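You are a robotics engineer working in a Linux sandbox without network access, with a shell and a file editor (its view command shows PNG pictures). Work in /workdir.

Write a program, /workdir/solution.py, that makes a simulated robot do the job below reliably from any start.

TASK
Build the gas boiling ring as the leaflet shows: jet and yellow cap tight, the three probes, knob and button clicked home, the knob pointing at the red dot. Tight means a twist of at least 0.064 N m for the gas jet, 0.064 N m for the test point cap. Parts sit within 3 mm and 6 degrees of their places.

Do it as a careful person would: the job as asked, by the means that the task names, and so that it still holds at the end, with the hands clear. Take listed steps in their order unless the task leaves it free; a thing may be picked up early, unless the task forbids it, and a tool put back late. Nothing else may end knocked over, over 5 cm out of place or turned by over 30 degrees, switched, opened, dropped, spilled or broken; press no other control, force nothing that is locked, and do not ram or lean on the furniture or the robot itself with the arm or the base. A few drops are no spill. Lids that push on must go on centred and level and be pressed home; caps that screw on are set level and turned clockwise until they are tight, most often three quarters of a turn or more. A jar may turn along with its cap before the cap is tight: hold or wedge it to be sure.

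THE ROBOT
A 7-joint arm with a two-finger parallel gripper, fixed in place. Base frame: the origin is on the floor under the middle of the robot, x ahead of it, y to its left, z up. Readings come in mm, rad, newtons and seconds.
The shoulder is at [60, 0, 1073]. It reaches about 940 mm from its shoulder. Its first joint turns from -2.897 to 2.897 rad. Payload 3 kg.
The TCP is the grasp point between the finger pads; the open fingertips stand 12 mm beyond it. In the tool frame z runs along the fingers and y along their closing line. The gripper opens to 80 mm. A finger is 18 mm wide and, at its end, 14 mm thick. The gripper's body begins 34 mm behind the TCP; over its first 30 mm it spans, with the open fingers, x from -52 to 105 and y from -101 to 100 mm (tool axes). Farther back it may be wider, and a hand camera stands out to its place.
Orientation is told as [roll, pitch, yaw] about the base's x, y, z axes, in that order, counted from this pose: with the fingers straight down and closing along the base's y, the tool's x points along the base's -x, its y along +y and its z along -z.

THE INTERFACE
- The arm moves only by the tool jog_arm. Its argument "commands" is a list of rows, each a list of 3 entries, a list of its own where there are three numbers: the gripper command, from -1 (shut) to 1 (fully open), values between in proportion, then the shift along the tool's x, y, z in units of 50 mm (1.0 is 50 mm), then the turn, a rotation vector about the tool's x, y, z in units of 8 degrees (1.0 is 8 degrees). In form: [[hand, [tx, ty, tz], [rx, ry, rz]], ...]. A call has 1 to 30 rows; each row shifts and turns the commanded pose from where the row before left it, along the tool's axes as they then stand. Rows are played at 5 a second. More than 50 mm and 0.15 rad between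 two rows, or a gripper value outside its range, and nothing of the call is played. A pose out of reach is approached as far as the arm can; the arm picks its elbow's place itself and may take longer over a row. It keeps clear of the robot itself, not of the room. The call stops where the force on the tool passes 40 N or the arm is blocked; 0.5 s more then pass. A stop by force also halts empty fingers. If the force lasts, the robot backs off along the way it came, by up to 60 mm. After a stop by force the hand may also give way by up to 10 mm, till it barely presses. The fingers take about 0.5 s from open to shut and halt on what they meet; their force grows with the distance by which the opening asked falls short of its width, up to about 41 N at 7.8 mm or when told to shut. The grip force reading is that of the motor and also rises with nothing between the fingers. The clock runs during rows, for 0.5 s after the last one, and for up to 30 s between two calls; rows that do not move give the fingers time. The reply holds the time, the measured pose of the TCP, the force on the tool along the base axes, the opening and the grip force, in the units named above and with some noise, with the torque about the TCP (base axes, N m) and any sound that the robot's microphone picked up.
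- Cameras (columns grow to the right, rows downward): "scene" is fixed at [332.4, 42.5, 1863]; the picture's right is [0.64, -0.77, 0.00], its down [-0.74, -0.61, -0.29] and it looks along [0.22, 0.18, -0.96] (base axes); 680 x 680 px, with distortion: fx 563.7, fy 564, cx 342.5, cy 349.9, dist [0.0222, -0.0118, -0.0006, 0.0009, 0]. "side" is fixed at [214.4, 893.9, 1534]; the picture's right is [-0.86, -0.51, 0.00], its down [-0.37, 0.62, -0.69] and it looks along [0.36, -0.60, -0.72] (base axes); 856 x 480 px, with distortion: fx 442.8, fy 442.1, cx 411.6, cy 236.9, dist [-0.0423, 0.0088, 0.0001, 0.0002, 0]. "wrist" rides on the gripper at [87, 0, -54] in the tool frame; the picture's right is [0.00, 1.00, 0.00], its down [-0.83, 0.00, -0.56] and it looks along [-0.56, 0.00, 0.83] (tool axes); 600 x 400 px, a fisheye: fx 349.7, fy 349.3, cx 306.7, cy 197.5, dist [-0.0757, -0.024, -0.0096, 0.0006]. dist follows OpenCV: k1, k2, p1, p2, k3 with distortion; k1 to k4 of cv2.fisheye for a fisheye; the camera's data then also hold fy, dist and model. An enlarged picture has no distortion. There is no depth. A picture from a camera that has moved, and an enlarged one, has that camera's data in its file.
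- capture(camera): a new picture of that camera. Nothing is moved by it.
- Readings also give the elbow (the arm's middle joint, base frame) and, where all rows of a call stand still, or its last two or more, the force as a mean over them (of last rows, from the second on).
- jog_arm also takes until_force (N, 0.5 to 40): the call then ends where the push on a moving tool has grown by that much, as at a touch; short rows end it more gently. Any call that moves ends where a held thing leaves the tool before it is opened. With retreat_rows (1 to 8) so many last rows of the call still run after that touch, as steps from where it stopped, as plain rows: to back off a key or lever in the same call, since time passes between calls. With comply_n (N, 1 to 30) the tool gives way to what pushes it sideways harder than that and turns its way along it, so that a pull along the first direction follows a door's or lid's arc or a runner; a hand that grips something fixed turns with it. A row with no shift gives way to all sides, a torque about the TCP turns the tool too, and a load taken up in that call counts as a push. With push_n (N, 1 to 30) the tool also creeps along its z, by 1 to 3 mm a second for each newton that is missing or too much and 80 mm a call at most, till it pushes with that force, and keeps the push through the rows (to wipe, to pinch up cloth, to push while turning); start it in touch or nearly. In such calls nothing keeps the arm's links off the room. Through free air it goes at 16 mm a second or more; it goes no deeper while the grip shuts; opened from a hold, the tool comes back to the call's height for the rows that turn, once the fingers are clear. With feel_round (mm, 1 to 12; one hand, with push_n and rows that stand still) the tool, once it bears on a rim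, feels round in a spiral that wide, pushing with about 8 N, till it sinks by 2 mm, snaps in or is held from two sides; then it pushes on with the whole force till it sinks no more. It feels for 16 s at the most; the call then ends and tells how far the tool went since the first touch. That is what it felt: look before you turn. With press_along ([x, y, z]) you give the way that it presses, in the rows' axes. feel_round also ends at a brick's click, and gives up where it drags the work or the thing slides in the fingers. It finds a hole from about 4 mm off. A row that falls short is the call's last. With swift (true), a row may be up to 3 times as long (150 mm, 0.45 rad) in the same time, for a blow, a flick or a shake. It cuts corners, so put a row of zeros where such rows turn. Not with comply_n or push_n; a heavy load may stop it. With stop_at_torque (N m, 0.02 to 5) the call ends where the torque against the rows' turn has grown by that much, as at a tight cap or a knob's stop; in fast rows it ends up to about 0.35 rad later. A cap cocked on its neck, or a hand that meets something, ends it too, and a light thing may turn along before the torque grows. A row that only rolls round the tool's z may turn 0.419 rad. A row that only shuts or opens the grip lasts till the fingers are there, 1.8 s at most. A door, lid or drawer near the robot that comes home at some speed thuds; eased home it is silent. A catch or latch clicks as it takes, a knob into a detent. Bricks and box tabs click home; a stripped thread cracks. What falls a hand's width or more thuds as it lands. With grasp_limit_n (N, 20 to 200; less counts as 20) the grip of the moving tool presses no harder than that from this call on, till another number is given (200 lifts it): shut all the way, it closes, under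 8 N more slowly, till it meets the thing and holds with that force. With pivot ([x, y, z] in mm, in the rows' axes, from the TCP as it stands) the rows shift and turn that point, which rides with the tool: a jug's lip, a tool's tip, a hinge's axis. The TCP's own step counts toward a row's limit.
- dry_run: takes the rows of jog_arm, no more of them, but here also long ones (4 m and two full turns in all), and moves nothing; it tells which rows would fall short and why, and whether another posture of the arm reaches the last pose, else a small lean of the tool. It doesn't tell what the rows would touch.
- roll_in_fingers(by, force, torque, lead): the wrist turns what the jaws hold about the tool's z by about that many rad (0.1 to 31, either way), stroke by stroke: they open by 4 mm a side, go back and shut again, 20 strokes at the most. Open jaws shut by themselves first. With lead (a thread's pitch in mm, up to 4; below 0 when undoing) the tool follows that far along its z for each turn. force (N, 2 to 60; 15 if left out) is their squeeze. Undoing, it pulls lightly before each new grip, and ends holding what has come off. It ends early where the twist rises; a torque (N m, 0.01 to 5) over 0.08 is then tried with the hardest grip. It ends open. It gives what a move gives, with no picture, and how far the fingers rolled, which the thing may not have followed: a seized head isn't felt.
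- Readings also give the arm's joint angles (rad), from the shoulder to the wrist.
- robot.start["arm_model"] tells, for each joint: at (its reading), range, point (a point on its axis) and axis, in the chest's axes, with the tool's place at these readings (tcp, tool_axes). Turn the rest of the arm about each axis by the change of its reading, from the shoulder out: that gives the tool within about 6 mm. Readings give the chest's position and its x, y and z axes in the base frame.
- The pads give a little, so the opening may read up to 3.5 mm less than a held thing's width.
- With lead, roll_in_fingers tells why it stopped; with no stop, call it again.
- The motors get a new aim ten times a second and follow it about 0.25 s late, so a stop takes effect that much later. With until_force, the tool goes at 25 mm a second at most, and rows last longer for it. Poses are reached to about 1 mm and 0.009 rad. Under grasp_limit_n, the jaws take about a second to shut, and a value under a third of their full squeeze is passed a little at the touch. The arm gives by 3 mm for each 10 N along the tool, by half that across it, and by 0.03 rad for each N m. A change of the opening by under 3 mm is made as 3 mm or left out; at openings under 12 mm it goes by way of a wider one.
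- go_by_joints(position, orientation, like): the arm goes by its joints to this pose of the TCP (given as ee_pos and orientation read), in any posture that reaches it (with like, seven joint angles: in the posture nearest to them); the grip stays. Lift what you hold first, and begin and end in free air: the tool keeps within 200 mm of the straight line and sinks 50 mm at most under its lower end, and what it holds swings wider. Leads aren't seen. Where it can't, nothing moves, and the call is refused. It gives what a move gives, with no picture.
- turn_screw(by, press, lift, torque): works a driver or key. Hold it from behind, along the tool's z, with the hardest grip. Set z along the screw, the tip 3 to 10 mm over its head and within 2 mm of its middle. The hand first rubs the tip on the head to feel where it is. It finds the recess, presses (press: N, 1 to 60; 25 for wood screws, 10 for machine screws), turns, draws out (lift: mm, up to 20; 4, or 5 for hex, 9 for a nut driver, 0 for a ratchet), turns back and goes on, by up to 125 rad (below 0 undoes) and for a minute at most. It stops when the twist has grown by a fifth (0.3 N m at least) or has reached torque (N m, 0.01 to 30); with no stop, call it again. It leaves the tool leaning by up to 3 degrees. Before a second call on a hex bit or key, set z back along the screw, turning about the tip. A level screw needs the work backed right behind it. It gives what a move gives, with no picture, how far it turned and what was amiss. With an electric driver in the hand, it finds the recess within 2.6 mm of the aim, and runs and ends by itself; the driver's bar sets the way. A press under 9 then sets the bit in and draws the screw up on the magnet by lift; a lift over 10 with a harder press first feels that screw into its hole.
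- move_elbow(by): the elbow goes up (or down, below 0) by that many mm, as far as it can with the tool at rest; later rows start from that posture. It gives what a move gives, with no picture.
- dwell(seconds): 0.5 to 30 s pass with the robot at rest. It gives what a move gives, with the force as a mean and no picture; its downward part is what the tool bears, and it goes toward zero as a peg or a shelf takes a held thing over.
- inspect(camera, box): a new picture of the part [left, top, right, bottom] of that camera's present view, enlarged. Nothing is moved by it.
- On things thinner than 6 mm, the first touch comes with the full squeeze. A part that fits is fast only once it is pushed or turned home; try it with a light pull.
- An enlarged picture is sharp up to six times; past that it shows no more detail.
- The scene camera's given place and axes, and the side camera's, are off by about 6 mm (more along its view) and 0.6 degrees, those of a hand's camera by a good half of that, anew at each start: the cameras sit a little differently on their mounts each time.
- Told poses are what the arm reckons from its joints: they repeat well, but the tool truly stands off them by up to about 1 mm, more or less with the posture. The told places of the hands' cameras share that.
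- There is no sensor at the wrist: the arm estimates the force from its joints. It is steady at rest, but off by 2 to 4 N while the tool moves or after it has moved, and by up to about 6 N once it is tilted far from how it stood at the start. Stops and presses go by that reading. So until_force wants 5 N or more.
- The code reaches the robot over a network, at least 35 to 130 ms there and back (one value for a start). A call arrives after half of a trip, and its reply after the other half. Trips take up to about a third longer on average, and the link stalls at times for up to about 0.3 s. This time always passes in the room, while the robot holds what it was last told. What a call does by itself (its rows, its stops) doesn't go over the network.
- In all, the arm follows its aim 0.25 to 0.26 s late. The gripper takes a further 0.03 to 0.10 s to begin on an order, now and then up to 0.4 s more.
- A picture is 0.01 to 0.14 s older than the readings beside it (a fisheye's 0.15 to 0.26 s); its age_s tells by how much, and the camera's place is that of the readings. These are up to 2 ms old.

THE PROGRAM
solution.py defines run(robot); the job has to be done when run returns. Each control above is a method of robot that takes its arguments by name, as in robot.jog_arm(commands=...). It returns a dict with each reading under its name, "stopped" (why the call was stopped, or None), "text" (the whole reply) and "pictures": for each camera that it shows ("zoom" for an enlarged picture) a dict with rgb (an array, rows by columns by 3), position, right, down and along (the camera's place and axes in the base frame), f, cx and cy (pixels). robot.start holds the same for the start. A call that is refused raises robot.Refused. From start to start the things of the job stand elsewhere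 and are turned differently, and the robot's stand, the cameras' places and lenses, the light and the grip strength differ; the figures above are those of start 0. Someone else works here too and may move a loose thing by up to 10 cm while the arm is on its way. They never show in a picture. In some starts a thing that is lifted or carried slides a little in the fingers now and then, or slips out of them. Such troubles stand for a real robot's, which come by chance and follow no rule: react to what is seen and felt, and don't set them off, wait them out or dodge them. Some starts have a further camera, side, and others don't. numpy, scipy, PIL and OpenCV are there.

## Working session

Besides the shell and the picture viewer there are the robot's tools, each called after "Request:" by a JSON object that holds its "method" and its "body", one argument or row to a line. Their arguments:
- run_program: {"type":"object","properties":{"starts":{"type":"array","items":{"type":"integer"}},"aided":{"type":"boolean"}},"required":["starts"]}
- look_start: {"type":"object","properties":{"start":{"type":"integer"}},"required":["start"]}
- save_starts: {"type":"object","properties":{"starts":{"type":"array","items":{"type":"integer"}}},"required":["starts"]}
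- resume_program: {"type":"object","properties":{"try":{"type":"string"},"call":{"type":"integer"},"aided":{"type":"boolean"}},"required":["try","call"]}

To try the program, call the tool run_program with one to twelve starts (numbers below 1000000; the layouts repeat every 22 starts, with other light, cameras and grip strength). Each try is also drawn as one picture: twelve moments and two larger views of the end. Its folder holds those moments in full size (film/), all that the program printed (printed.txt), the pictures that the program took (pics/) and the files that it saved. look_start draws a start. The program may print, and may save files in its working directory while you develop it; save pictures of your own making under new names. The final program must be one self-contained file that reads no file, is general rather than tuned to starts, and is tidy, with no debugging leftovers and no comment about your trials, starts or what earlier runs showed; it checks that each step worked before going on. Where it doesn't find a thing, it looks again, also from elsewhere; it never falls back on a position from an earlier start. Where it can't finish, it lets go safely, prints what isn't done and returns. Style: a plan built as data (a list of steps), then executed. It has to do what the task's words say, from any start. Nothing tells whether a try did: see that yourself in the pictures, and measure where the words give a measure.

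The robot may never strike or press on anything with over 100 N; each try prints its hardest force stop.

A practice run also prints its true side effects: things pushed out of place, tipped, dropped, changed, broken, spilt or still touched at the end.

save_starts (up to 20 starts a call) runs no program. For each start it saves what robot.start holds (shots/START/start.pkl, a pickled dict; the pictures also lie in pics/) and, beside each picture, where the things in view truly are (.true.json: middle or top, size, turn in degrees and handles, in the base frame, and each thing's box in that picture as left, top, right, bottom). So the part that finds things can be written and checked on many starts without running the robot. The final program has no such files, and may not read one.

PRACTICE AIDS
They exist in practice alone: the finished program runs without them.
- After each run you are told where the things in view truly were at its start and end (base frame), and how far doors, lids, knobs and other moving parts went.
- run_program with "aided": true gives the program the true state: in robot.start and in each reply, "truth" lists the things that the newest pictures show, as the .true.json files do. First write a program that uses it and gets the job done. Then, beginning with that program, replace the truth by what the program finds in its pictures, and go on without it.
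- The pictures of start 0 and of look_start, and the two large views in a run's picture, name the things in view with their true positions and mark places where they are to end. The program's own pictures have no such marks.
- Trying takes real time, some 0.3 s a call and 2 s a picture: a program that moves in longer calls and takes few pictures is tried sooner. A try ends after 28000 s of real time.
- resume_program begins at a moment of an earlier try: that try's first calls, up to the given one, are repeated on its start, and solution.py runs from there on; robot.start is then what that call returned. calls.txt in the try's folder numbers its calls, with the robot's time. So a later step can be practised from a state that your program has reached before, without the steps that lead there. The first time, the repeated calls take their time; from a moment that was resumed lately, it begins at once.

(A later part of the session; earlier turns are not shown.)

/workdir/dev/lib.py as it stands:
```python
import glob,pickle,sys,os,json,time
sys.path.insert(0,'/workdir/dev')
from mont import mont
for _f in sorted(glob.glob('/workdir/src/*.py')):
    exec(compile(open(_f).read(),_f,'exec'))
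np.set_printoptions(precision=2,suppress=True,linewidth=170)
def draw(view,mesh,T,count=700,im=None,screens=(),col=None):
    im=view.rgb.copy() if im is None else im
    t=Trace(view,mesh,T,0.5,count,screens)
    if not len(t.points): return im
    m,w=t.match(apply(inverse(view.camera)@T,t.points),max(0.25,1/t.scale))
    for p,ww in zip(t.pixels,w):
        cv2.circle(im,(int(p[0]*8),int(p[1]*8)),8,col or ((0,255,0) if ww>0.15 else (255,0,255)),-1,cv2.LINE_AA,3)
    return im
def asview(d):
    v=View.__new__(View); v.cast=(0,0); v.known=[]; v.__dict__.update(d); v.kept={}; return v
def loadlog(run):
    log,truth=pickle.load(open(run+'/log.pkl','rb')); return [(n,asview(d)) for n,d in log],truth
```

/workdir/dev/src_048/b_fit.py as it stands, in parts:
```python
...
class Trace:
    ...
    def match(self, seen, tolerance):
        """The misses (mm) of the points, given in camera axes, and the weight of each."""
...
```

Request:
{"method": "run_program", "body": {
  "starts": [74,75,76,77,78,79,80,81]
}}

```text
start 74: the program ran to its end; ended at 1331 s after 576 calls; force stops 0; side effects: none; picture: runs/051_start74/film.png
truly, at the start (base frame, mm): gas boiling ring middle [365.0, 560.0, 788.0], turned -52.0 degrees; spill ring middle [177.0, 788.0, 757.0], turned 46.0 degrees; burner body middle [-92.0, 806.0, 762.0], turned -168.0 degrees; flame ring middle [71.0, 700.0, 757.0], turned -45.0 degrees; burner cap middle [124.0, 597.0, 756.0], turned -9.0 degrees; pan rest middle [587.0, 497.0, 787.0], turned 44.0 degrees; pan rest middle [629.0, 454.0, 787.0], turned 44.0 degrees; pan rest middle [671.0, 411.0, 787.0], turned 44.0 degrees; pan rest middle [713.0, 368.0, 787.0], turned 44.0 degrees; knob bezel middle [593.0,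 121.0, 744.0], turned 57.0 degrees; gas jet middle [730.0, 314.0, 749.0], turned 55.0 degrees; igniter middle [558.0, 386.0, 774.0], turned -46.0 degrees; thermocouple middle [597.0, 346.0, 776.0], turned -46.0 degrees; pilot burner middle [520.0, 425.0, 773.0], turned -46.0 degrees; gas knob middle [510.0, 267.0, 762.0], turned 0.0 degrees; spark button middle [575.0, 290.0, 756.0], turned -46.0 degrees
truly, at the end (base frame, mm): gas boiling ring middle [364.0, 560.0, 788.0], turned -52.0 degrees; spill ring middle [375.0, 569.0, 819.0], turned -71.0 degrees; burner body middle [375.0, 569.0, 832.0], turned -163.0 degrees; flame ring middle [375.0, 570.0, 856.0], turned -7.0 degrees; burner cap middle [375.0, 570.0, 868.0], turned -104.0 degrees; pan rest middle [453.0, 559.0, 849.0], turned -7.0 degrees; pan rest middle [386.0, 646.0, 849.0], turned 83.0 degrees; pan rest middle [299.0, 578.0, 849.0], turned 173.0 degrees; pan rest middle [366.0, 492.0, 849.0], turned -97.0 degrees; knob bezel middle [267.0, 486.0, 814.0], turned 95.0 degrees; gas jet middle [376.0, 569.0, 832.0], turned -143.0 degrees; igniter middle [349.0, 604.0, 837.0], turned -20.0 degrees; thermocouple middle [341.0, 542.0, 838.0], turned -143.0 degrees; pilot burner middle [403.0, 534.0, 835.0], turned 46.0 degrees; gas knob middle [268.0, 485.0, 833.0], turned -52.0 degrees; spark button middle [317.0, 422.0, 822.0], turned 70.0 degrees
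burner cap: the burner cap is no longer where it was seen
The boiling ring is built.

start 75: the program ran to its end; ended at 1345 s after 628 calls; force stops 0; side effects: none; picture: runs/051_start75/film.png
truly, at the start (base frame, mm): gas boiling ring middle [520.0, 267.0, 788.0], turned 89.0 degrees; spill ring middle [598.0, 551.0, 757.0], turned -92.0 degrees; burner body middle [448.0, 752.0, 762.0], turned 94.0 degrees; flame ring middle [416.0, 551.0, 757.0], turned -63.0 degrees; burner cap middle [375.0, 461.0, 752.0], turned 85.0 degrees; pan rest middle [670.0, 36.0, 787.0], turned -6.0 degrees; pan rest middle [664.0, -24.0, 787.0], turned -6.0 degrees; pan rest middle [658.0, -83.0, 787.0], turned -6.0 degrees; pan rest middle [652.0, -143.0, 787.0], turned -6.0 degrees; knob bezel middle [518.0, 78.0, 752.0], turned -68.0 degrees; gas jet middle [403.0, -208.0, 747.0], turned -112.0 degrees; igniter middle [566.0, -14.0, 774.0], turned -96.0 degrees; thermocouple middle [561.0, -69.0, 776.0], turned -96.0 degrees; pilot burner middle [572.0, 41.0, 773.0], turned -96.0 degrees; gas knob middle [413.0, 45.0, 760.0], turned -53.0 degrees; spark button middle [503.0, -88.0, 756.0], turned -96.0 degrees
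truly, at the end (base frame, mm): gas boiling ring middle [520.0, 267.0, 788.0], turned 89.0 degrees; spill ring middle [503.0, 268.0, 819.0], turned -163.0 degrees; burner body middle [505.0, 267.0, 832.0], turned 157.0 degrees; flame ring middle [506.0, 267.0, 856.0], turned 137.0 degrees; burner cap middle [506.0, 268.0, 868.0], turned 73.0 degrees; pan rest middle [451.0, 324.0, 849.0], turned 134.0 degrees; pan rest middle [448.0, 214.0, 849.0], turned -136.0 degrees; pan rest middle [558.0, 212.0, 849.0], turned -46.0 degrees; pan rest middle [561.0, 321.0, 849.0], turned 44.0 degrees; knob bezel middle [642.0, 264.0, 814.0], turned 13.0 degrees; gas jet middle [505.0, 268.0, 832.0], turned -16.0 degrees; igniter middle [504.0, 224.0, 837.0], turned 175.0 degrees; thermocouple middle [549.0, 267.0, 838.0], turned 153.0 degrees; pilot burner middle [506.0, 312.0, 835.0], turned 26.0 degrees; gas knob middle [642.0, 264.0, 833.0], turned 89.0 degrees; spark button middle [643.0, 344.0, 822.0], turned -37.0 degrees
thermocouple: the arm does not reach the place
spill ring: the arm was stopped: stopped in row 5: the held thing left the tool; the commanded pose is now the measured one
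burner cap: it has left its place
The boiling ring is built.

start 76: the program ran to its end; ended at 1227 s after 572 calls; force stops 0; side effects: none; picture: runs/051_start76/film.png
truly, at the start (base frame, mm): gas boiling ring middle [560.0, 230.0, 788.0], turned -92.0 degrees; spill ring middle [597.0, 545.0, 757.0], turned -90.0 degrees; burner body middle [497.0, 773.0, 762.0], turned 17.0 degrees; flame ring middle [424.0, 533.0, 757.0], turned 50.0 degrees; burner cap middle [416.0, 408.0, 754.0], turned -158.0 degrees; pan rest middle [668.0, 17.0, 787.0], turned -4.0 degrees; pan rest middle [664.0, -42.0, 787.0], turned -4.0 degrees; pan rest middle [659.0, -102.0, 787.0], turned -4.0 degrees; pan rest middle [655.0, -162.0, 787.0], turned -4.0 degrees; knob bezel middle [461.0, 40.0, 752.0], turned -13.0 degrees; gas jet middle [536.0, -165.0, 755.0], turned 84.0 degrees; igniter middle [566.0, -35.0, 774.0], turned -94.0 degrees; thermocouple middle [561.0, -90.0, 776.0], turned -94.0 degrees; pilot burner middle [570.0, 20.0, 773.0], turned -94.0 degrees; gas knob middle [398.0, -35.0, 758.0], turned 95.0 degrees; spark button middle [505.0, -111.0, 756.0], turned -94.0 degrees
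truly, at the end (base frame, mm): gas boiling ring middle [559.0, 230.0, 788.0], turned -92.0 degrees; spill ring middle [574.0, 228.0, 819.0], turned -47.0 degrees; burner body middle [574.0, 228.0, 832.0], turned -109.0 degrees; flame ring middle [574.0, 228.0, 856.0], turned 88.0 degrees; burner cap middle [574.0, 228.0, 868.0], turned -102.0 degrees; pan rest middle [626.0, 172.0, 849.0], turned -47.0 degrees; pan rest middle [631.0, 282.0, 849.0], turned 43.0 degrees; pan rest middle [521.0, 286.0, 849.0], turned 133.0 degrees; pan rest middle [517.0, 176.0, 849.0], turned -137.0 degrees; knob bezel middle [437.0, 235.0, 814.0], turned -147.0 degrees; gas jet middle [574.0, 229.0, 832.0], turned -171.0 degrees; igniter middle [576.0, 273.0, 837.0], turned -146.0 degrees; thermocouple middle [530.0, 231.0, 838.0], turned 175.0 degrees; pilot burner middle [572.0, 185.0, 835.0], turned 19.0 degrees; gas knob middle [437.0, 234.0, 833.0], turned -93.0 degrees; spark button middle [434.0, 154.0, 822.0], turned -149.0 degrees
gas jet: the fingers met something 6 mm over the gas jet
pan rest 1: the arm was stopped: stopped in row 4: the held thing left the tool; the commanded pose is now the measured one
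The boiling ring is built.

start 77: the program ran to its end; ended at 1239 s after 569 calls; force stops 0; side effects: none; picture: runs/051_start77/film.png
truly, at the start (base frame, mm): gas boiling ring middle [669.0, 240.0, 788.0], turned -90.0 degrees; spill ring middle [703.0, 563.0, 757.0], turned -22.0 degrees; burner body middle [505.0, 724.0, 762.0], turned 101.0 degrees; flame ring middle [484.0, 558.0, 754.0], turned 120.0 degrees; burner cap middle [486.0, 451.0, 749.0], turned -136.0 degrees; pan rest middle [746.0, 39.0, 787.0], turned 3.0 degrees; pan rest middle [750.0, -21.0, 787.0], turned 3.0 degrees; pan rest middle [753.0, -80.0, 787.0], turned 3.0 degrees; pan rest middle [757.0, -140.0, 787.0], turned 3.0 degrees; knob bezel middle [492.0, -132.0, 749.0], turned 174.0 degrees; gas jet middle [694.0, -175.0, 755.0], turned 29.0 degrees; igniter middle [651.0, -26.0, 774.0], turned -87.0 degrees; thermocouple middle [655.0, -81.0, 776.0], turned -87.0 degrees; pilot burner middle [648.0, 28.0, 773.0], turned -87.0 degrees; gas knob middle [544.0, -48.0, 762.0], turned 44.0 degrees; spark button middle [647.0, -119.0, 756.0], turned -3.0 degrees
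truly, at the end (base frame, mm): gas boiling ring middle [668.0, 240.0, 788.0], turned -90.0 degrees; spill ring middle [682.0, 241.0, 819.0], turned 85.0 degrees; burner body middle [683.0, 240.0, 832.0], turned 178.0 degrees; flame ring middle [682.0, 240.0, 856.0], turned 180.0 degrees; burner cap middle [682.0, 241.0, 868.0], turned -144.0 degrees; pan rest middle [737.0, 185.0, 849.0], turned -45.0 degrees; pan rest middle [738.0, 295.0, 849.0], turned 45.0 degrees; pan rest middle [628.0, 295.0, 849.0], turned 135.0 degrees; pan rest middle [628.0, 186.0, 849.0], turned -135.0 degrees; knob bezel middle [546.0, 241.0, 814.0], turned 170.0 degrees; gas jet middle [683.0, 240.0, 832.0], turned 152.0 degrees; igniter middle [683.0, 284.0, 837.0], turned 176.0 degrees; thermocouple middle [639.0, 240.0, 838.0], turned -165.0 degrees; pilot burner middle [683.0, 196.0, 835.0], turned 5.0 degrees; gas knob middle [546.0, 241.0, 833.0], turned -90.0 degrees; spark button middle [546.0, 161.0, 822.0], turned 5.0 degrees
The boiling ring is built.

start 78: the program ran to its end; ended at 1224 s after 553 calls; force stops 0; side effects: none; picture: runs/051_start78/film.png
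truly, at the start (base frame, mm): gas boiling ring middle [370.0, 589.0, 788.0], turned -41.0 degrees; spill ring middle [179.0, 835.0, 757.0], turned -46.0 degrees; burner body middle [-5.0, 832.0, 770.0], turned -157.0 degrees; flame ring middle [69.0, 729.0, 757.0], turned -46.0 degrees; burner cap middle [130.0, 666.0, 756.0], turned -46.0 degrees; pan rest middle [590.0, 513.0, 787.0], turned 49.0 degrees; pan rest middle [635.0, 474.0, 787.0], turned 49.0 degrees; pan rest middle [681.0, 435.0, 787.0], turned 49.0 degrees; pan rest middle [726.0, 396.0, 787.0], turned 49.0 degrees; knob bezel middle [544.0, 217.0, 751.0], turned -47.0 degrees; gas jet middle [769.0, 276.0, 747.0], turned -96.0 degrees; igniter middle [571.0, 399.0, 774.0], turned -41.0 degrees; thermocouple middle [613.0, 364.0, 776.0], turned -41.0 degrees; pilot burner middle [530.0, 435.0, 773.0], turned -41.0 degrees; gas knob middle [459.0, 322.0, 762.0], turned -128.0 degrees; spark button middle [596.0, 306.0, 756.0], turned -41.0 degrees
truly, at the end (base frame, mm): gas boiling ring middle [369.0, 588.0, 788.0], turned -41.0 degrees; spill ring middle [378.0, 600.0, 819.0], turned -150.0 degrees; burner body middle [379.0, 599.0, 832.0], turned -157.0 degrees; flame ring middle [379.0, 599.0, 856.0], turned -58.0 degrees; burner cap middle [378.0, 599.0, 868.0], turned -92.0 degrees; pan rest middle [457.0, 605.0, 849.0], turned 4.0 degrees; pan rest middle [373.0, 677.0, 849.0], turned 94.0 degrees; pan rest middle [302.0, 594.0, 849.0], turned -176.0 degrees; pan rest middle [385.0, 522.0, 849.0], turned -86.0 degrees; knob bezel middle [290.0, 496.0, 814.0], turned -60.0 degrees; gas jet middle [379.0, 599.0, 832.0], turned -99.0 degrees; igniter middle [346.0, 628.0, 837.0],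 turned -16.0 degrees; thermocouple middle [350.0, 566.0, 838.0], turned -23.0 degrees; pilot burner middle [412.0, 571.0, 835.0], turned 63.0 degrees; gas knob middle [290.0, 496.0, 833.0], turned -40.0 degrees; spark button middle [350.0, 443.0, 822.0], turned -129.0 degrees
gas jet: the fingers shut on 0.0 mm, not on the gas jet
The boiling ring is built.

start 79: the program ran to its end; ended at 1093 s after 523 calls; force stops 0; side effects: none; picture: runs/051_start79/film.png
truly, at the start (base frame, mm): gas boiling ring middle [625.0, 201.0, 788.0], turned -93.0 degrees; spill ring middle [643.0, 501.0, 757.0], turned -92.0 degrees; burner body middle [455.0, 706.0, 762.0], turned 137.0 degrees; flame ring middle [486.0, 522.0, 757.0], turned -58.0 degrees; burner cap middle [460.0, 400.0, 756.0], turned 86.0 degrees; pan rest middle [714.0, -17.0, 787.0], turned -1.0 degrees; pan rest middle [712.0, -77.0, 787.0], turned -1.0 degrees; pan rest middle [711.0, -137.0, 787.0], turned -1.0 degrees; pan rest middle [709.0, -197.0, 787.0], turned -1.0 degrees; knob bezel middle [683.0, -266.0, 744.0], turned -157.0 degrees; gas jet middle [553.0, -262.0, 747.0], turned 50.0 degrees; igniter middle [614.0, -75.0, 774.0], turned -91.0 degrees; thermocouple middle [613.0, -130.0, 776.0], turned -91.0 degrees; pilot burner middle [615.0, -20.0, 773.0], turned -91.0 degrees; gas knob middle [516.0, -118.0, 762.0], turned 1.0 degrees; spark button middle [581.0, -167.0, 756.0], turned -61.0 degrees
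truly, at the end (base frame, mm): gas boiling ring middle [625.0, 201.0, 788.0], turned -93.0 degrees; spill ring middle [641.0, 199.0, 819.0], turned 16.0 degrees; burner body middle [641.0, 200.0, 832.0], turned 129.0 degrees; flame ring middle [641.0, 199.0, 856.0], turned -115.0 degrees; burner cap middle [642.0, 199.0, 868.0], turned 70.0 degrees; pan rest middle [692.0, 142.0, 849.0], turned -48.0 degrees; pan rest middle [699.0, 251.0, 849.0], turned 42.0 degrees; pan rest middle [589.0, 258.0, 849.0], turned 132.0 degrees; pan rest middle [583.0, 148.0, 849.0], turned -138.0 degrees; knob bezel middle [503.0, 208.0, 814.0], turned 127.0 degrees; gas jet middle [640.0, 200.0, 832.0], turned -168.0 degrees; igniter middle [643.0, 244.0, 837.0], turned 177.0 degrees; thermocouple middle [596.0, 202.0, 838.0], turned -42.0 degrees; pilot burner middle [638.0, 156.0, 835.0], turned 6.0 degrees; gas knob middle [504.0, 208.0, 833.0], turned -93.0 degrees; spark button middle [499.0, 128.0, 822.0], turned 58.0 degrees
The boiling ring is built.

start 80: the program ran to its end; ended at 1252 s after 570 calls; force stops 0; side effects: none; picture: runs/051_start80/film.png
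truly, at the start (base frame, mm): gas boiling ring middle [610.0, 244.0, 788.0], turned -86.0 degrees; spill ring middle [664.0, 553.0, 757.0], turned -123.0 degrees; burner body middle [452.0, 662.0, 770.0], turned 93.0 degrees; flame ring middle [433.0, 566.0, 756.0], turned 153.0 degrees; burner cap middle [459.0, 456.0, 756.0], turned 82.0 degrees; pan rest middle [688.0, 40.0, 787.0], turned -4.0 degrees; pan rest middle [684.0, -20.0, 787.0], turned -4.0 degrees; pan rest middle [680.0, -80.0, 787.0], turned -4.0 degrees; pan rest middle [676.0, -140.0, 787.0], turned -4.0 degrees; knob bezel middle [423.0, -20.0, 749.0], turned 82.0 degrees; gas jet middle [634.0, -248.0, 747.0], turned 27.0 degrees; igniter middle [586.0, -14.0, 774.0], turned -94.0 degrees; thermocouple middle [582.0, -69.0, 776.0], turned -94.0 degrees; pilot burner middle [589.0, 41.0, 773.0], turned -94.0 degrees; gas knob middle [502.0, -10.0, 762.0], turned -103.0 degrees; spark button middle [526.0, -91.0, 756.0], turned -94.0 degrees
truly, at the end (base frame, mm): gas boiling ring middle [610.0, 244.0, 788.0], turned -86.0 degrees; spill ring middle [625.0, 247.0, 819.0], turned 2.0 degrees; burner body middle [625.0, 245.0, 832.0], turned 60.0 degrees; flame ring middle [625.0, 246.0, 856.0], turned 39.0 degrees; burner cap middle [625.0, 246.0, 868.0], turned 14.0 degrees; pan rest middle [684.0, 195.0, 849.0], turned -41.0 degrees; pan rest middle [675.0, 304.0, 849.0], turned 49.0 degrees; pan rest middle [566.0, 295.0, 849.0], turned 139.0 degrees; pan rest middle [574.0, 186.0, 849.0], turned -131.0 degrees; knob bezel middle [488.0, 235.0, 814.0], turned -77.0 degrees; gas jet middle [625.0, 245.0, 832.0], turned 154.0 degrees; igniter middle [621.0, 289.0, 837.0], turned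 170.0 degrees; thermocouple middle [581.0, 242.0, 838.0], turned -23.0 degrees; pilot burner middle [628.0, 201.0, 835.0], turned 16.0 degrees; gas knob middle [488.0, 234.0, 833.0], turned -85.0 degrees; spark button middle [494.0, 155.0, 822.0], turned -10.0 degrees
spill ring: the spill ring is no longer where it was seen
The boiling ring is built.

start 81: the program ran to its end; ended at 1149 s after 533 calls; force stops 0; side effects: none; picture: runs/051_start81/film.png
truly, at the start (base frame, mm): gas boiling ring middle [555.0, 290.0, 788.0], turned -90.0 degrees; spill ring middle [575.0, 621.0, 757.0], turned 177.0 degrees; burner body middle [384.0, 733.0, 766.0], turned 168.0 degrees; flame ring middle [394.0, 580.0, 757.0], turned -123.0 degrees; burner cap middle [417.0, 476.0, 756.0], turned 103.0 degrees; pan rest middle [654.0, 87.0, 787.0], turned -1.0 degrees; pan rest middle [653.0, 27.0, 787.0], turned -1.0 degrees; pan rest middle [652.0, -33.0, 787.0], turned -1.0 degrees; pan rest middle [651.0, -93.0, 787.0], turned -1.0 degrees; knob bezel middle [396.0, 66.0, 750.0], turned 51.0 degrees; gas jet middle [600.0, -173.0, 747.0], turned 159.0 degrees; igniter middle [555.0, 29.0, 774.0], turned -91.0 degrees; thermocouple middle [554.0, -26.0, 776.0], turned -91.0 degrees; pilot burner middle [556.0, 84.0, 773.0], turned -91.0 degrees; gas knob middle [396.0, -14.0, 760.0], turned 68.0 degrees; spark button middle [498.0, -50.0, 756.0], turned -91.0 degrees
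truly, at the end (base frame, mm): gas boiling ring middle [554.0, 290.0, 788.0], turned -90.0 degrees; spill ring middle [569.0, 289.0, 819.0], turned -98.0 degrees; burner body middle [570.0, 290.0, 832.0], turned 146.0 degrees; flame ring middle [569.0, 289.0, 856.0], turned -105.0 degrees; burner cap middle [570.0, 290.0, 868.0], turned 117.0 degrees; pan rest middle [624.0, 235.0, 849.0], turned -45.0 degrees; pan rest middle [624.0, 344.0, 849.0], turned 45.0 degrees; pan rest middle [514.0, 344.0, 849.0], turned 135.0 degrees; pan rest middle [515.0, 235.0, 849.0], turned -135.0 degrees; knob bezel middle [432.0, 290.0, 814.0], turned -174.0 degrees; gas jet middle [569.0, 290.0, 832.0], turned -165.0 degrees; igniter middle [569.0, 334.0, 837.0], turned 173.0 degrees; thermocouple middle [525.0, 290.0, 838.0], turned -148.0 degrees; pilot burner middle [569.0, 246.0, 835.0], turned 19.0 degrees; gas knob middle [432.0, 290.0, 833.0], turned -91.0 degrees; spark button middle [432.0, 210.0, 822.0], turned -82.0 degrees
The boiling ring is built.
```

```bash
cd /workdir && cat dev/sum.sh && grep -n -B14 -A10 "does not reach" runs/051_start75/trace.txt | cut -c1-200
```

```text
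#!/bin/bash
# short digest of the traces of a run number
for d in runs/$1_start*; do echo "== $d $(grep -c 'STEP.*True' $d/trace.txt) steps, $(grep STEP $d/trace.txt | tail -1 | cut -d' ' -f2-)"; grep -E "HITCH|HALT|Error|False|feel_round|thud|crack|find_parts|MOVED" $d/trace.txt | grep -vE "MOVED.*\[ ?-?[0-4]\. +-?[0-4]\. +-?[0-4]\.\]|RECOVERED" | cut -c1-${3:-130} | head -${2:-25}; done
108-[179]      base 0.44 [-0. -0. -0.]
109-[179]   seat igniter [ 0.5 -0.1  0.7] [-0.3 -1.1  0.5] 0.44
110-[179] STEP igniter True clock 534 real 965
111-[181]   refine thermocouple True 0.47 at [562.5 -69.2 773.6] tilt 1
112-[181]   plan cost 0.8 at [ 0.  0. 36.] hold lean 0 tool x [ 0.9 -0.4 -0. ] z [-0. -0. -1.]
113-[184]   refine thermocouple True 0.38 at [561.7 -70.1 774.9] tilt 0
114-[184]   plan cost 0.6 at [ 0.   0.  34.5] hold lean 0 tool x [ 0.9 -0.4 -0. ] z [-0. -0. -1.]
115-[189]   lower -0.1 [-0.2  0.3] F [-0.4, -1.5, 0.6]
116-[190]   grasp 11.1/12 gap 16 skew 0.0 [ 0.4  0.  34.4]
117-[194]   gauge [2.1 0.6 3.7] [-0.5  3.2  0. ] 0.10 0.31 n80 at [550.3 264.6 870. ] tilt 3
118-[194]      base 0.47 [-0.4  0.5  0.3]
119-[200]   lower 0.3 [-0.3  0.2] F [-1.5, -1.1, 0.0]
120-[201]   gauge [-4.8 -0.1  4.1] [ 0.  -7.7  0. ] 0.18 0.29 n80 at [550.  267.7 850.1] tilt 8
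121-[201]      base 0.44 [-0.1  0.1  0.1]
122:[201] HITCH the arm does not reach the place
123-[202]   RECOVERED True
124-[205]   gauge [ 0.5  0.1 -0. ] [-0.1  0.7 -0. ] 0.30 0.34 n10 at [ 497.2 -138.4  798.3] tilt 7
125-[208]   gauge [-0.1 -0.1  0.2] [ 0. -0.  0.] 0.35 0.35 n10 at [550.  266.3 873.5] tilt 0
126-[208]      base 0.47 [ 0.  -0.3 -0.1]
127-[213]   lower -0.7 [-0.2 -0.4] F [-0.5, -0.9, -0.4]
128-[214]   gauge [-0.   0.   0.1] [ 0. -0.  0.] 0.30 0.30 n10 at [549.5 265.8 852.8] tilt 0
129-[214]      base 0.46 [ 0.1  0.1 -0.1]
130-[218]     jog_arm {'until_force': 7.0} [550.3, 266.8, 854.0] F [-0.5, 0.4, -0.2] w 10.9 ['stopped in row 4: touch']
131-[218]   lower 5.0 [-0.1 -0. ] F [-0.5, 0.4, -0.2]
132-[218]   offered [0.1 0.1 3. ]
```

```bash
cd /workdir && cat dev/trace.py; grep -n -i "burner cap" runs/051_start75/trace.txt | cut -c1-220
```

```text
# development wrapper: logs to trace.txt, saves views
import pickle, time, traceback, os
np.set_printoptions(precision=1, suppress=True, linewidth=200)
_log = open('trace.txt', 'w'); _t0 = time.time(); _S = dict(n=0, truth={}, views=[], fitter=None)
def LOG(*a):
    print(f"[{_S['n']}]", *a, file=_log, flush=True)
def _wrap(cls, name, after):
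    inner = getattr(cls, name)
    def outer(self, *a, **k):
        r = inner(self, *a, **k); after(self, r, *a, **k); return r
    setattr(cls, name, outer)
def _call(self, r, control, **k):
    _S['n'] += 1
    for t in r.get('truth', []):
        old = [v for key, v in _S['truth'].items() if key[0] == t['name']]
        if old:
            o = min(old, key=lambda v: np.linalg.norm(np.subtract(v['centre'], t['centre'])))
            d = np.subtract(t['centre'], o['centre']); f = _S['fitter']
            if np.linalg.norm(d) > 1.5 and not (t['name'] == 'pan rest' and 50 < np.linalg.norm(d)) and not (f and f.hand.held and f.hand.held.kind.name == t['name']):
                LOG('   MOVED', t['name'], d, 'tilt', o['tilt'], t['tilt'])
        _S['truth'] = {key: v for key, v in _S['truth'].items() if key[0] != t['name'] or t['name'] == 'pan rest'}
        _S['truth'][(t['name'], round(t['centre'][0] / 25), round(t['centre'][1] / 25))] = t
    odd = [l.replace('the force on the tool changed by as much as was asked', 'touch').split('; the commanded')[0] for l in r['text'].split('\n') if l.startswith(('heard', 'stopped', 'rolled', 'note')) or 'short' in l]
    if control not in ('jog_arm', 'inspect') or odd or 'push_n' in k:
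        LOG('   ', control, {a: b for a, b in k.items() if a in ('push_n', 'until_force', 'feel_round')}, r.get('ee_pos'), 'F', r.get('force'), 'w', r.get('grip_width'), odd)
_wrap(Arm, 'call', _call)
def _err(kind, T):
    ts = [t for t in _S['truth'].values() if t['name'] == kind.name]
    m = apply(T, kind.mesh.middle); tilt = np.degrees(angle_between(T[:3, 2], Z))
    if not ts: return f'at {m} tilt {tilt:.0f}'
    t = min(ts, key=lambda t: np.linalg.norm(m - t['centre']))
    return f"at {m} tilt {tilt:.0f} err {m - t['centre']} truetilt {t['tilt']}"
def _keep(tag, view, solids):
    d = {k: v for k, v in view.__dict__.items() if k not in ('kept', 'rgb', 'known')}
    _S['views'].append((view.number, tag, d, solids))
def _zoom(self, view, *a, **k): view.number = _S['n']; _S['view'] = view
_wrap(Eyes, 'zoom', _zoom)
_find_base = find_base
def find_base(view, guess):
    T, s = _find_base(view, guess); LOG('find_base', T[:3, 3], f'{s:.2f}'); _keep('base', view, [('base', T)]); return T, s
_calibrate = calibrate
def calibrate(base, views):
    T, M, s = _calibrate(base, views); LOG('calibrate', T[:3, 3], M[:3, 3], rotvec(M) * 1000, f'{s:.2f}')
    for v in views: _keep('cal', v, [('base', T)])
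    return T, M, s
_find_parts = find_parts
def find_parts(views, *a):
    t = time.time(); P = _find_parts(views, *a)
    LOG(f'find_parts {time.time() - t:.0f}s wanted {len(a[2])} found {len(P)}')
    for p in P: LOG('     ', p.kind.name, f'{p.score:.2f}', _err(p.kind, p.pose))
    for v in views: _keep('tile', v, [(p.kind.name, p.pose) for p in P])
    return P
def _refine(self, r, part, views, radius):
    LOG('  refine', part.kind.name, r, f'{part.score:.2f}', _err(part.kind, part.pose)); _keep('refine', views[-1], [(part.kind.name, part.pose)])
_wrap(Scout, 'refine', _refine)
def _plan(self, r, part, *a, **k):
    if len(a) < 3: return
    if r.tool is None: return LOG('  plan none')
    at = inverse(part.pose) @ r.tool
    LOG('  plan', f'cost {r.cost:.1f} at {at[:3, 3]} hold lean {np.degrees(angle_between(-at[:3, 2], Z)):.0f} tool x {r.tool[:3, 0]} z {r.tool[:3, 2]}')
_wrap(Hand, 'plan_halt', lambda self, r, *a: LOG('  HALT', r[0][:3, 3], r[0][:3, 2]))
_wrap(Hand, 'plan_grip', _plan)
_wrap(Hand, 'lower', lambda self, r, *a, **k: LOG(f'  lower {r:.1f}', (self.arm.tool - a[0])[:2, 3], 'F', self.arm.reading['force']))
_wrap(Hand, 'grasp', lambda self, r, part, w: LOG(f'  grasp {self.arm.opening:.1f}/{w.width} gap {w.gap} skew {0 if w.entry is None else np.linalg.norm(rotvec(inverse(w.at) @ w.entry)):.1f}', self.held.pose[:3, 3]))
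_fit = fit
def fit(mesh, T, views, *a, **k):
    r = _fit(mesh, T, views, *a, **k)
    if mesh is BASE: _S['base'] = (views[-1], r[1][0], (r[0] - T)[:3, 3])
    return r
_likeness = likeness
def likeness(*a):
    r = _likeness(*a); _S.setdefault('like', []).append(r.mean()); return r
_gauge = Scout.gauge
def gauge(self, *a, **k):
    before = self.hand.held.pose.copy(); _S['like'] = []
    try: return _gauge(self, *a, **k)
    finally:
        after = self.hand.held.pose
        LOG('  gauge', (after - before)[:3, 3], np.degrees(rotvec(after @ inverse(before))), f"{_S['like'][0]:.2f} {max(_S['like']):.2f} n{len(_S['like'])}", _err(self.hand.held.kind, self.hand.carried))
        _keep('gauge', _S['view'], [(self.hand.held.kind.name, self.hand.carried), ('base', self.bench.base)])
Scout.gauge = gauge
_wrap(Scout, 'follow_base', lambda self, r, view: LOG(f"     base {_S['base'][1]:.2f}", _S['base'][2]))
def _seat(self, r, step, views):
    m = inverse(step.seat) @ r[0]
    LOG('  seat', step.name, m[:3, 3], np.degrees(rotvec(m)), f"{r[1]:.2f}"); _keep('seat', views[-1], [(step.kind.name, self.bench.base @ r[0]), ('base', self.bench.base)])
_wrap(Scout, 'seat_of', _seat)
_wrap(Fitter, 'offer', lambda self, r, step: LOG('  offered', (inverse(self.seated(step).pose) @ self.hand.carried)[:3, 3]))
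_wrap(Fitter, 'review', lambda self, r: LOG('  REVIEWED', [s.name for s in self.left()][:3]))
_wrap(Hand, 'nudge', lambda self, r, part, s: LOG('  NUDGED', part.middle))
_wrap(Fitter, 'make_room', lambda self, r, part: LOG('  NEIGHBOUR of', part.kind.name, 'is', r and r.kind.name, r and r.middle))
_wrap(Fitter, 'best_stand', lambda self, r, *a: r and LOG('  STAND', r.seat[:3, 3], r.seat[:2, 0]))
_wrap(Fitter, 'recover', lambda self, r: LOG('  RECOVERED', bool(self.hand.held)))
def _performed(self, r, step):
    LOG('STEP', step.name, r, f"clock {self.arm.reading['clock']:.0f} real {time.time() - _t0:.0f}")
_wrap(Fitter, 'perform', _performed)
_wrap(Fitter, '__init__', lambda self, r, *a: _S.update(fitter=self))
TROUBLES = Hitch
_init = Hitch.__init__
Hitch.__init__ = lambda self, *a: (LOG('HITCH', *a), _init(self, *a))[1]
_run = run
def run(robot):
    try: _run(robot)
    except Exception: LOG(traceback.format_exc()); print(traceback.format_exc()[-600:])
    pickle.dump(_S['views'], open('views.pkl', 'wb'))
def _prepared(self, r):
    b = self.bench
    pickle.dump(dict(base=b.base, leaflet=b.leaflet, floor=b.ground.floor, heights=b.ground.heights.astype(np.float16), loose=[(p.kind.name, p.pose) for p in b.loose]), open('bench.pkl', 'wb'))
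_wrap(Fitter, 'prepare', _prepared)
8:[24]       burner cap 0.56 at [376.6 462.3 749.8] tilt 19
218:[363]   refine burner cap True 0.65 at [376.7 460.2 750.5] tilt 18
220:[366]   refine burner cap True 0.59 at [376.5 459.9 751.3] tilt 19
233:[387]   seat burner cap [-0.3 -1.1 -0.1] [-0.3 -0.6 -0.7] 0.50
235:[389]   seat burner cap [ 0.8 -0.8 -1.3] [-1.  -2.3 -1.4] 0.38
238:[389] STEP burner cap True clock 888 real 1416
365:[592]   seat burner cap [-0.7 -2.4 -0.9] [-2.4 -6.6  0.8] 0.49
366:[594]   seat burner cap [-2.1 -2.   0.7] [-1.  -0.  -0.5] 0.41
368:[594]   REVIEWED ['burner cap']
370:[596]   refine burner cap True 0.21 at [507.2 265.7 867.6] tilt 0
371:[598]   refine burner cap True 0.33 at [507.4 265.7 867.9] tilt 0
373:[601]   refine burner cap True 0.24 at [506.9 266.3 867.6] tilt 0
385:[623]   seat burner cap [ 0.1 -0.6 -1.1] [0.9 0.3 0.4] 0.50
391:[625]   seat burner cap [-0.  -0.8 -2.4] [-0.5 -0.5  3.3] 0.45
394:[625] STEP burner cap True clock 1338 real 2061
```

```bash
cd /workdir && sed -n '228,240p;358,396p' runs/051_start75/trace.txt | cut -c1-170; python dev/show.py runs/051_start75 389,592,594,625 3 560; grep -h "seat burner cap" runs/04[5-7]_*/trace.txt runs/051_*/trace.txt | cut -c1-80 | awk '{print}' | wc -l
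```

```text
[381]      base 0.47 [-0.2 -0.1  0.1]
[384]     jog_arm {'until_force': 7.0} [506.2, 265.6, 877.4] F [-1.2, -1.1, -0.4] w 57.1 ['stopped in row 4: touch']
[384]   lower 2.2 [ 0.7 -0.1] F [-1.2, -1.1, -0.4]
[384]   offered [-0.  -0.8  0.2]
[387]      base 0.52 [0.1 0.1 0.2]
[387]   seat burner cap [-0.3 -1.1 -0.1] [-0.3 -0.6 -0.7] 0.50
[389]      base 0.45 [ 0.9 -1.1  0.3]
[389]   seat burner cap [ 0.8 -0.8 -1.3] [-1.  -2.3 -1.4] 0.38
[389]   seat spill ring [ 0.8  1.3 -1.7] [ 0.4 -0.2 -0.8] 0.52
[389]   REVIEWED ['pan rest 1', 'pan rest 2', 'pan rest 3']
[389] STEP burner cap True clock 888 real 1416
[391]   refine pan rest True 0.63 at [671.2  36.4 784.5] tilt 2
[391]   plan cost 0.4 at [-0.  0. 73.] hold lean 0 tool x [-1.   0.1 -0. ] z [ 0. -0. -1.]
[588]      base 0.36 [ 0.9 -0.4  1. ]
[588]   seat pan rest 4 [-0.9  0.  -1.7] [ 1.2  1.4 -0.4] 0.34
[588]   seat pan rest 3 [ 1.4  0.4 -1.8] [ 0.7 -1.5  0.1] 0.45
[588]   seat pan rest 2 [-0.8  3.5  3.7] [ 1.8 -1.2  0.1] 0.55
[590]   seat pan rest 2 [ 1.8  0.6 -1.1] [-0.6 -2.6 -0. ] 0.54
[590]   seat pan rest 1 [ 0.1 -1.5 -4. ] [-1.3 -0.6 -0.5] 0.41
[592]   seat pan rest 1 [ 1.3 -0.5 -1. ] [-1.4 -2.   0.1] 0.32
[592]   seat burner cap [-0.7 -2.4 -0.9] [-2.4 -6.6  0.8] 0.49
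[594]   seat burner cap [-2.1 -2.   0.7] [-1.  -0.  -0.5] 0.41
[594]   seat spill ring [-1.5  0.4 -2.3] [-0.   0.2  1. ] 0.50
[594]   REVIEWED ['burner cap']
[594] STEP spark button True clock 1274 real 1978
[596]   refine burner cap True 0.21 at [507.2 265.7 867.6] tilt 0
[598]   refine burner cap True 0.33 at [507.4 265.7 867.9] tilt 0
[598]   plan cost 1.9 at [ 0.   0.  19.5] hold lean 0 tool x [ 0. -1.  0.] z [ 0. -0. -1.]
[601]   refine burner cap True 0.24 at [506.9 266.3 867.6] tilt 0
[601]   plan cost 2.1 at [-0.  -0.  19.5] hold lean 0 tool x [-0.1 -1.   0. ] z [-0.  0. -1.]
[606]   lower 0.2 [0.3 0.5] F [-1.4, -0.8, 0.9]
[607]   grasp 56.8/58 gap 16 skew 0.0 [ 0.3  0.3 19.9]
[610]   gauge [-1.1  0.1  0.6] [0.1 0.1 0. ] 0.45 0.45 n10 at [505.4 268.4 913.8] tilt 0
[610]      base 0.45 [ 0.3 -1.8  0.5]
[615]   lower 0.2 [ 0.4 -0.2] F [-1.1, -1.6, -2.1]
[616]   gauge [-0.  0.  0.] [-0.  0.  0.] 0.52 0.53 n10 at [506.6 266.4 878.3] tilt 0
[616]      base 0.46 [-0.2  0.   0.1]
[620]   lower 2.0 [0.2 0.1] F [-2.5, -2.0, 4.3]
[620]   offered [-0.  -0.2 -0. ]
[623]      base 0.46 [ 0.1 -0.4  0.3]
[623]   seat burner cap [ 0.1 -0.6 -1.1] [0.9 0.3 0.4] 0.50
[625]      base 0.45 [0.6 1.  1. ]
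[625]   seat pan rest 4 [ 2.2  0.5 -0.4] [ 0.8 -3.8 -0.8] 0.51
[625]   seat pan rest 3 [ 1.3 -1.1 -0.5] [-1.2 -2.5  0.3] 0.40
[625]   seat pan rest 2 [-0.4 -0.3 -3.4] [ 0.2  0.6 -1. ] 0.43
[625]   seat pan rest 1 [-0.6  0.5 -3.3] [-0.5  0.5  1.2] 0.45
[625]   seat burner cap [-0.  -0.8 -2.4] [-0.5 -0.5  3.3] 0.45
[625]   seat spill ring [ 0.1  1.1 -1.9] [ 1.2 -0.2  1.4] 0.45
[625]   REVIEWED []
[625] STEP burner cap True clock 1338 real 2061
[627]   RECOVERED False
90
```

View /workdir/v/a.png

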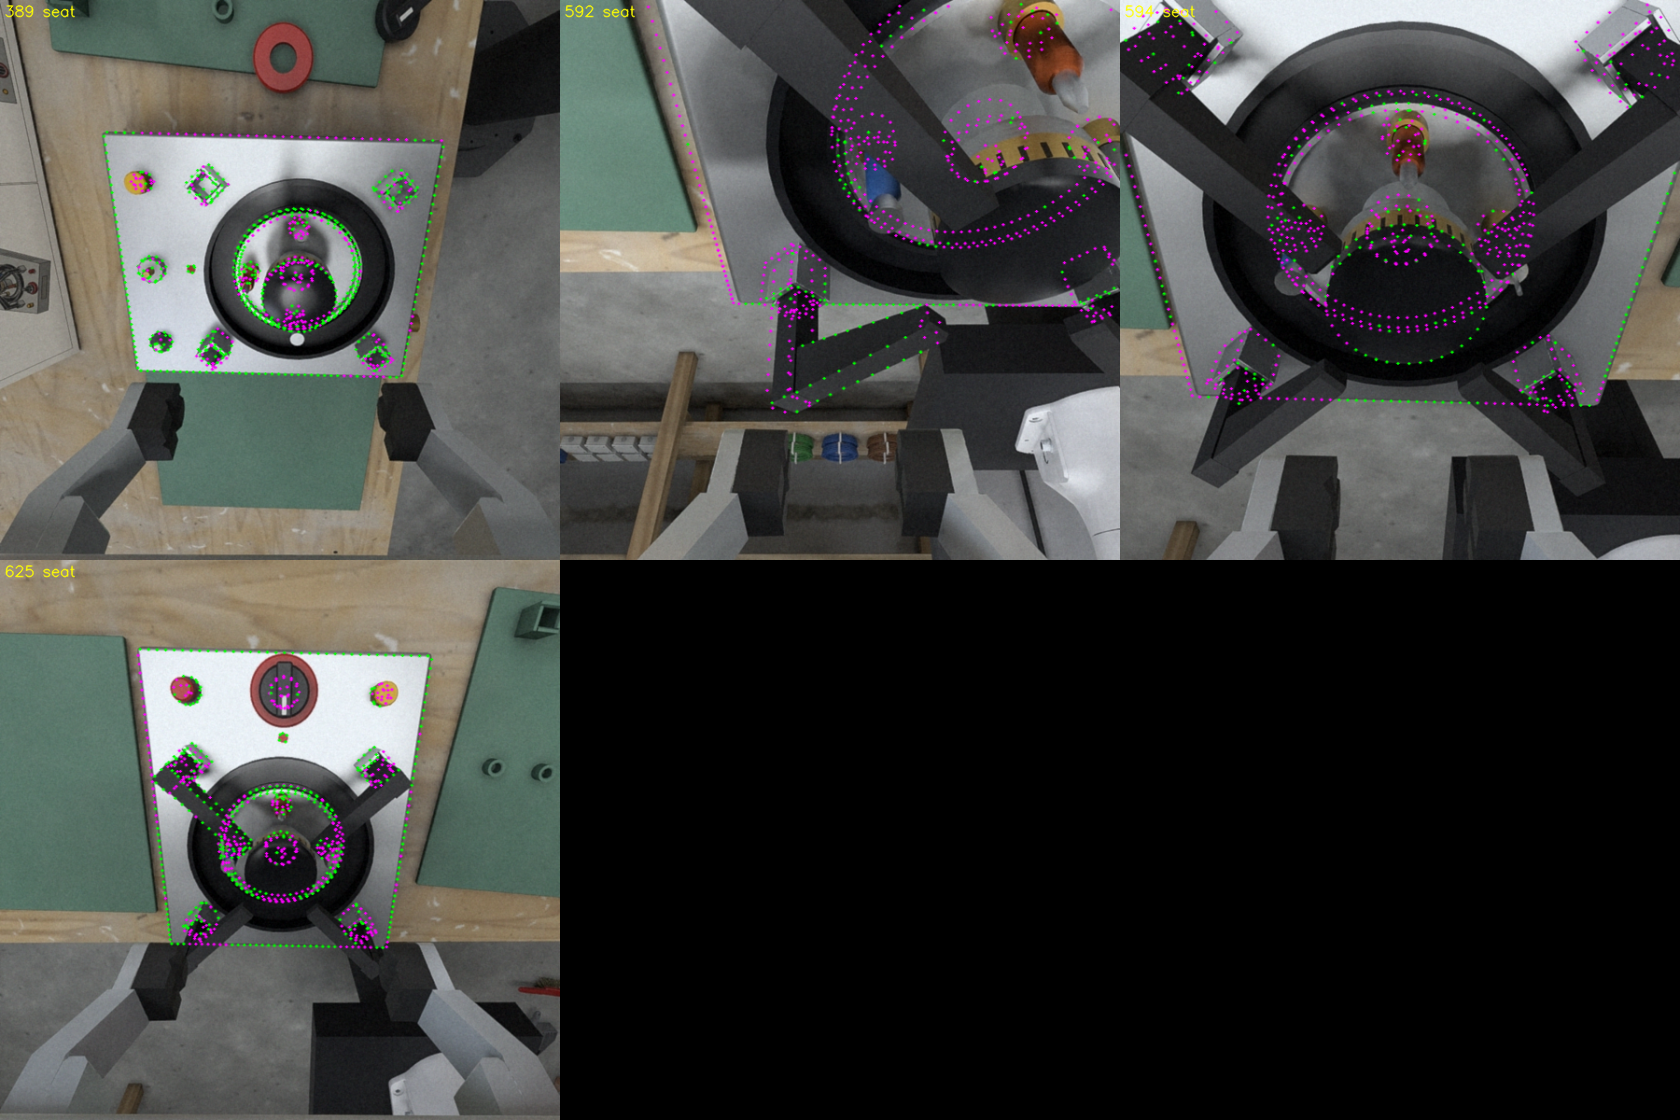

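```bash
cd /workdir && cat > dev/t61.py <<'E'
import re,glob,numpy as np
rows=[]
for f in sorted(glob.glob('runs/04[5-7]_*/trace.txt')+glob.glob('runs/05[1-9]_*/trace.txt')):
    prev=None
    for l in open(f):
        m=re.match(r'\[(\d+)\]   seat (.*?) \[(.*?)\] \[(.*?)\] ([\d.-]+)',l)
        if m:
            n,name=int(m[1]),m[2]; d=np.array(m[3].split(),float); r=np.array(m[4].split(),float)
            second=bool(prev and prev[1]==name and n==prev[0]+2 or prev and prev[1]==name and n==prev[0]+3)
            rows.append((f[5:16],n,name,second,d,r,float(m[5]))); prev=(n,name)
        elif 'base' not in l and 'move_elbow' not in l: prev=None
print(len(rows),sum(r[3] for r in rows))
for r in rows:
    if r[3]: print(r[0],r[1],r[2],'xy %.1f z %.1f'%(np.linalg.norm(r[4][:2]),r[4][2]),r[5],r[6])
E
python dev/t61.py
```

```text
675 62
045_start47 303 burner cap xy 0.6 z -1.1 [0.3 2.5 0.1] 0.56
045_start47 498 pan rest 4 xy 1.6 z 0.1 [-1.  -2.4 -0.1] 0.49
045_start49 381 burner cap xy 1.6 z -1.5 [-0.1  0.9  5. ] 0.45
045_start49 482 pan rest 3 xy 1.1 z -1.2 [ 0.2 -2.2  0. ] 0.5
045_start49 596 pan rest 1 xy 0.8 z 0.5 [ 1.  -2.  -0.1] 0.46
045_start50 304 burner cap xy 1.1 z -1.3 [-1.2  1.6  0.6] 0.49
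046_start52 489 burner cap xy 0.4 z -1.9 [ 1.3  1.2 -0.4] 0.38
046_start52 685 pan rest 4 xy 1.1 z -0.3 [-0.3 -2.5  0.1] 0.43
046_start52 687 burner cap xy 1.7 z -0.0 [-0.8  0.6  1.3] 0.41
046_start53 418 spill ring xy 0.6 z 3.5 [-0.7  1.3 -1.3] 0.26
046_start53 452 spill ring xy 2.6 z 4.9 [-2.5  1.2  0.9] 0.35
046_start53 570 burner cap xy 0.8 z 0.7 [ 1.  -0.7 -0.2] 0.41
046_start53 785 pan rest 3 xy 1.2 z -0.7 [ 0.8 -2.1  0.1] 0.45
046_start54 322 burner cap xy 0.6 z -0.9 [ 0.8 -1.4  1.1] 0.47
046_start54 520 pan rest 4 xy 1.4 z 0.1 [-1.2 -2.2  0. ] 0.48
046_start55 334 burner cap xy 1.4 z 0.6 [ 0.8  1.7 -0.8] 0.43
046_start55 419 pan rest 3 xy 1.1 z -1.9 [-0.6 -2.   0. ] 0.54
046_start55 535 pan rest 4 xy 1.0 z 0.1 [-1.3 -2.2  0. ] 0.51
046_start55 537 pan rest 3 xy 1.3 z -0.3 [-0.8 -1.9 -0. ] 0.43
046_start55 539 burner cap xy 1.9 z -0.2 [-0.4  1.3  2.5] 0.45
046_start56 329 burner cap xy 0.6 z -1.4 [ 1.2  3.  -0.7] 0.52
046_start56 527 pan rest 4 xy 1.2 z -0.1 [ 0.7 -2.3  0.1] 0.5
046_start57 302 burner cap xy 1.5 z -1.0 [-1.7 -0.6 -3.6] 0.52
046_start57 514 pan rest 4 xy 1.1 z -0.5 [-0.9 -2.2  0.1] 0.45
047_start58 354 burner cap xy 0.3 z -1.1 [ 2.3  4.9 -0. ] 0.43
047_start58 356 burner cap xy 2.3 z 0.9 [-0.7  0.6  0. ] 0.44
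047_start58 571 pan rest 3 xy 2.3 z 0.2 [-2.5 -2.1  0.2] 0.41
047_start59 326 burner cap xy 1.9 z -1.6 [ 1.8  4.7 -0.3] 0.52
047_start59 328 burner cap xy 0.9 z 0.2 [-0.3  0.5  2. ] 0.48
047_start59 532 pan rest 4 xy 1.5 z -0.3 [-1.2 -2.2 -0.1] 0.49
047_start60 342 burner cap xy 1.7 z -0.9 [ 1.3  1.7 -2. ] 0.49
047_start61 315 burner cap xy 1.3 z -1.2 [0.3 1.8 0.3] 0.45
047_start61 383 pan rest 1 xy 0.8 z -0.1 [ 0.7 -2.4  0.2] 0.42
047_start61 575 pan rest 4 xy 1.0 z 0.3 [ 0.1 -2.2  0.4] 0.37
047_start61 577 pan rest 3 xy 1.8 z 0.8 [-0.9 -2.  -0.2] 0.37
047_start61 579 pan rest 1 xy 1.8 z -0.1 [ 0.7 -2.6 -0.6] 0.46
047_start62 326 burner cap xy 0.7 z -0.2 [0.5 1.1 1.7] 0.52
047_start62 523 pan rest 1 xy 1.3 z 0.1 [ 0.7 -2.5 -0.3] 0.44
047_start63 361 burner cap xy 1.3 z -0.2 [-4.6 -3.6  0.7] 0.39
047_start63 363 burner cap xy 0.6 z -0.6 [-0.9 -0.3  2.1] 0.36
047_start63 568 pan rest 2 xy 2.0 z -0.6 [ 0.9 -2.5 -0.1] 0.42
047_start63 570 pan rest 1 xy 1.4 z -1.6 [-0.3 -2.6  0.3] 0.41
047_start64 337 burner cap xy 1.2 z -1.6 [ 1.4  2.6 -2.3] 0.55
047_start64 538 pan rest 1 xy 0.6 z 0.2 [ 0.7 -2.3 -0.1] 0.49
047_start65 312 burner cap xy 1.1 z -1.0 [-0.7  0.9 -0.9] 0.51
047_start65 512 burner cap xy 1.2 z 0.3 [-0.5  0.7 -1.1] 0.47
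051_start74 373 burner cap xy 0.8 z 0.3 [-1.  -2.   2.6] 0.38
051_start75 389 burner cap xy 1.1 z -1.3 [-1.  -2.3 -1.4] 0.38
051_start75 590 pan rest 2 xy 1.9 z -1.1 [-0.6 -2.6 -0. ] 0.54
051_start75 592 pan rest 1 xy 1.4 z -1.0 [-1.4 -2.   0.1] 0.32
051_start75 594 burner cap xy 2.9 z 0.7 [-1.  -0.  -0.5] 0.41
051_start76 351 burner cap xy 0.2 z -1.5 [0.3 1.8 0. ] 0.56
051_start76 569 pan rest 4 xy 1.6 z 0.1 [-0.7 -2.2 -0.1] 0.51
051_start77 366 burner cap xy 0.6 z -2.9 [ 1.  -1.8  0.1] 0.45
051_start78 345 burner cap xy 0.8 z -0.6 [1.8 0.2 0. ] 0.57
051_start78 550 pan rest 4 xy 0.5 z -0.1 [ 0.7 -2.   0.1] 0.5
051_start79 314 burner cap xy 1.8 z -1.0 [ 0.8  2.5 -2.1] 0.45
051_start79 520 pan rest 4 xy 1.5 z -0.6 [-1.4 -2.3 -0. ] 0.44
051_start80 360 burner cap xy 1.4 z 0.3 [2.3 2.4 4.5] 0.4
051_start80 567 pan rest 3 xy 1.6 z -0.1 [-0.8 -2.1 -0.1] 0.4
051_start81 329 burner cap xy 0.4 z -1.4 [0.5 1.9 0.3] 0.5
051_start81 530 pan rest 4 xy 1.4 z -0.4 [-0.9 -2.1 -0.1] 0.48
```

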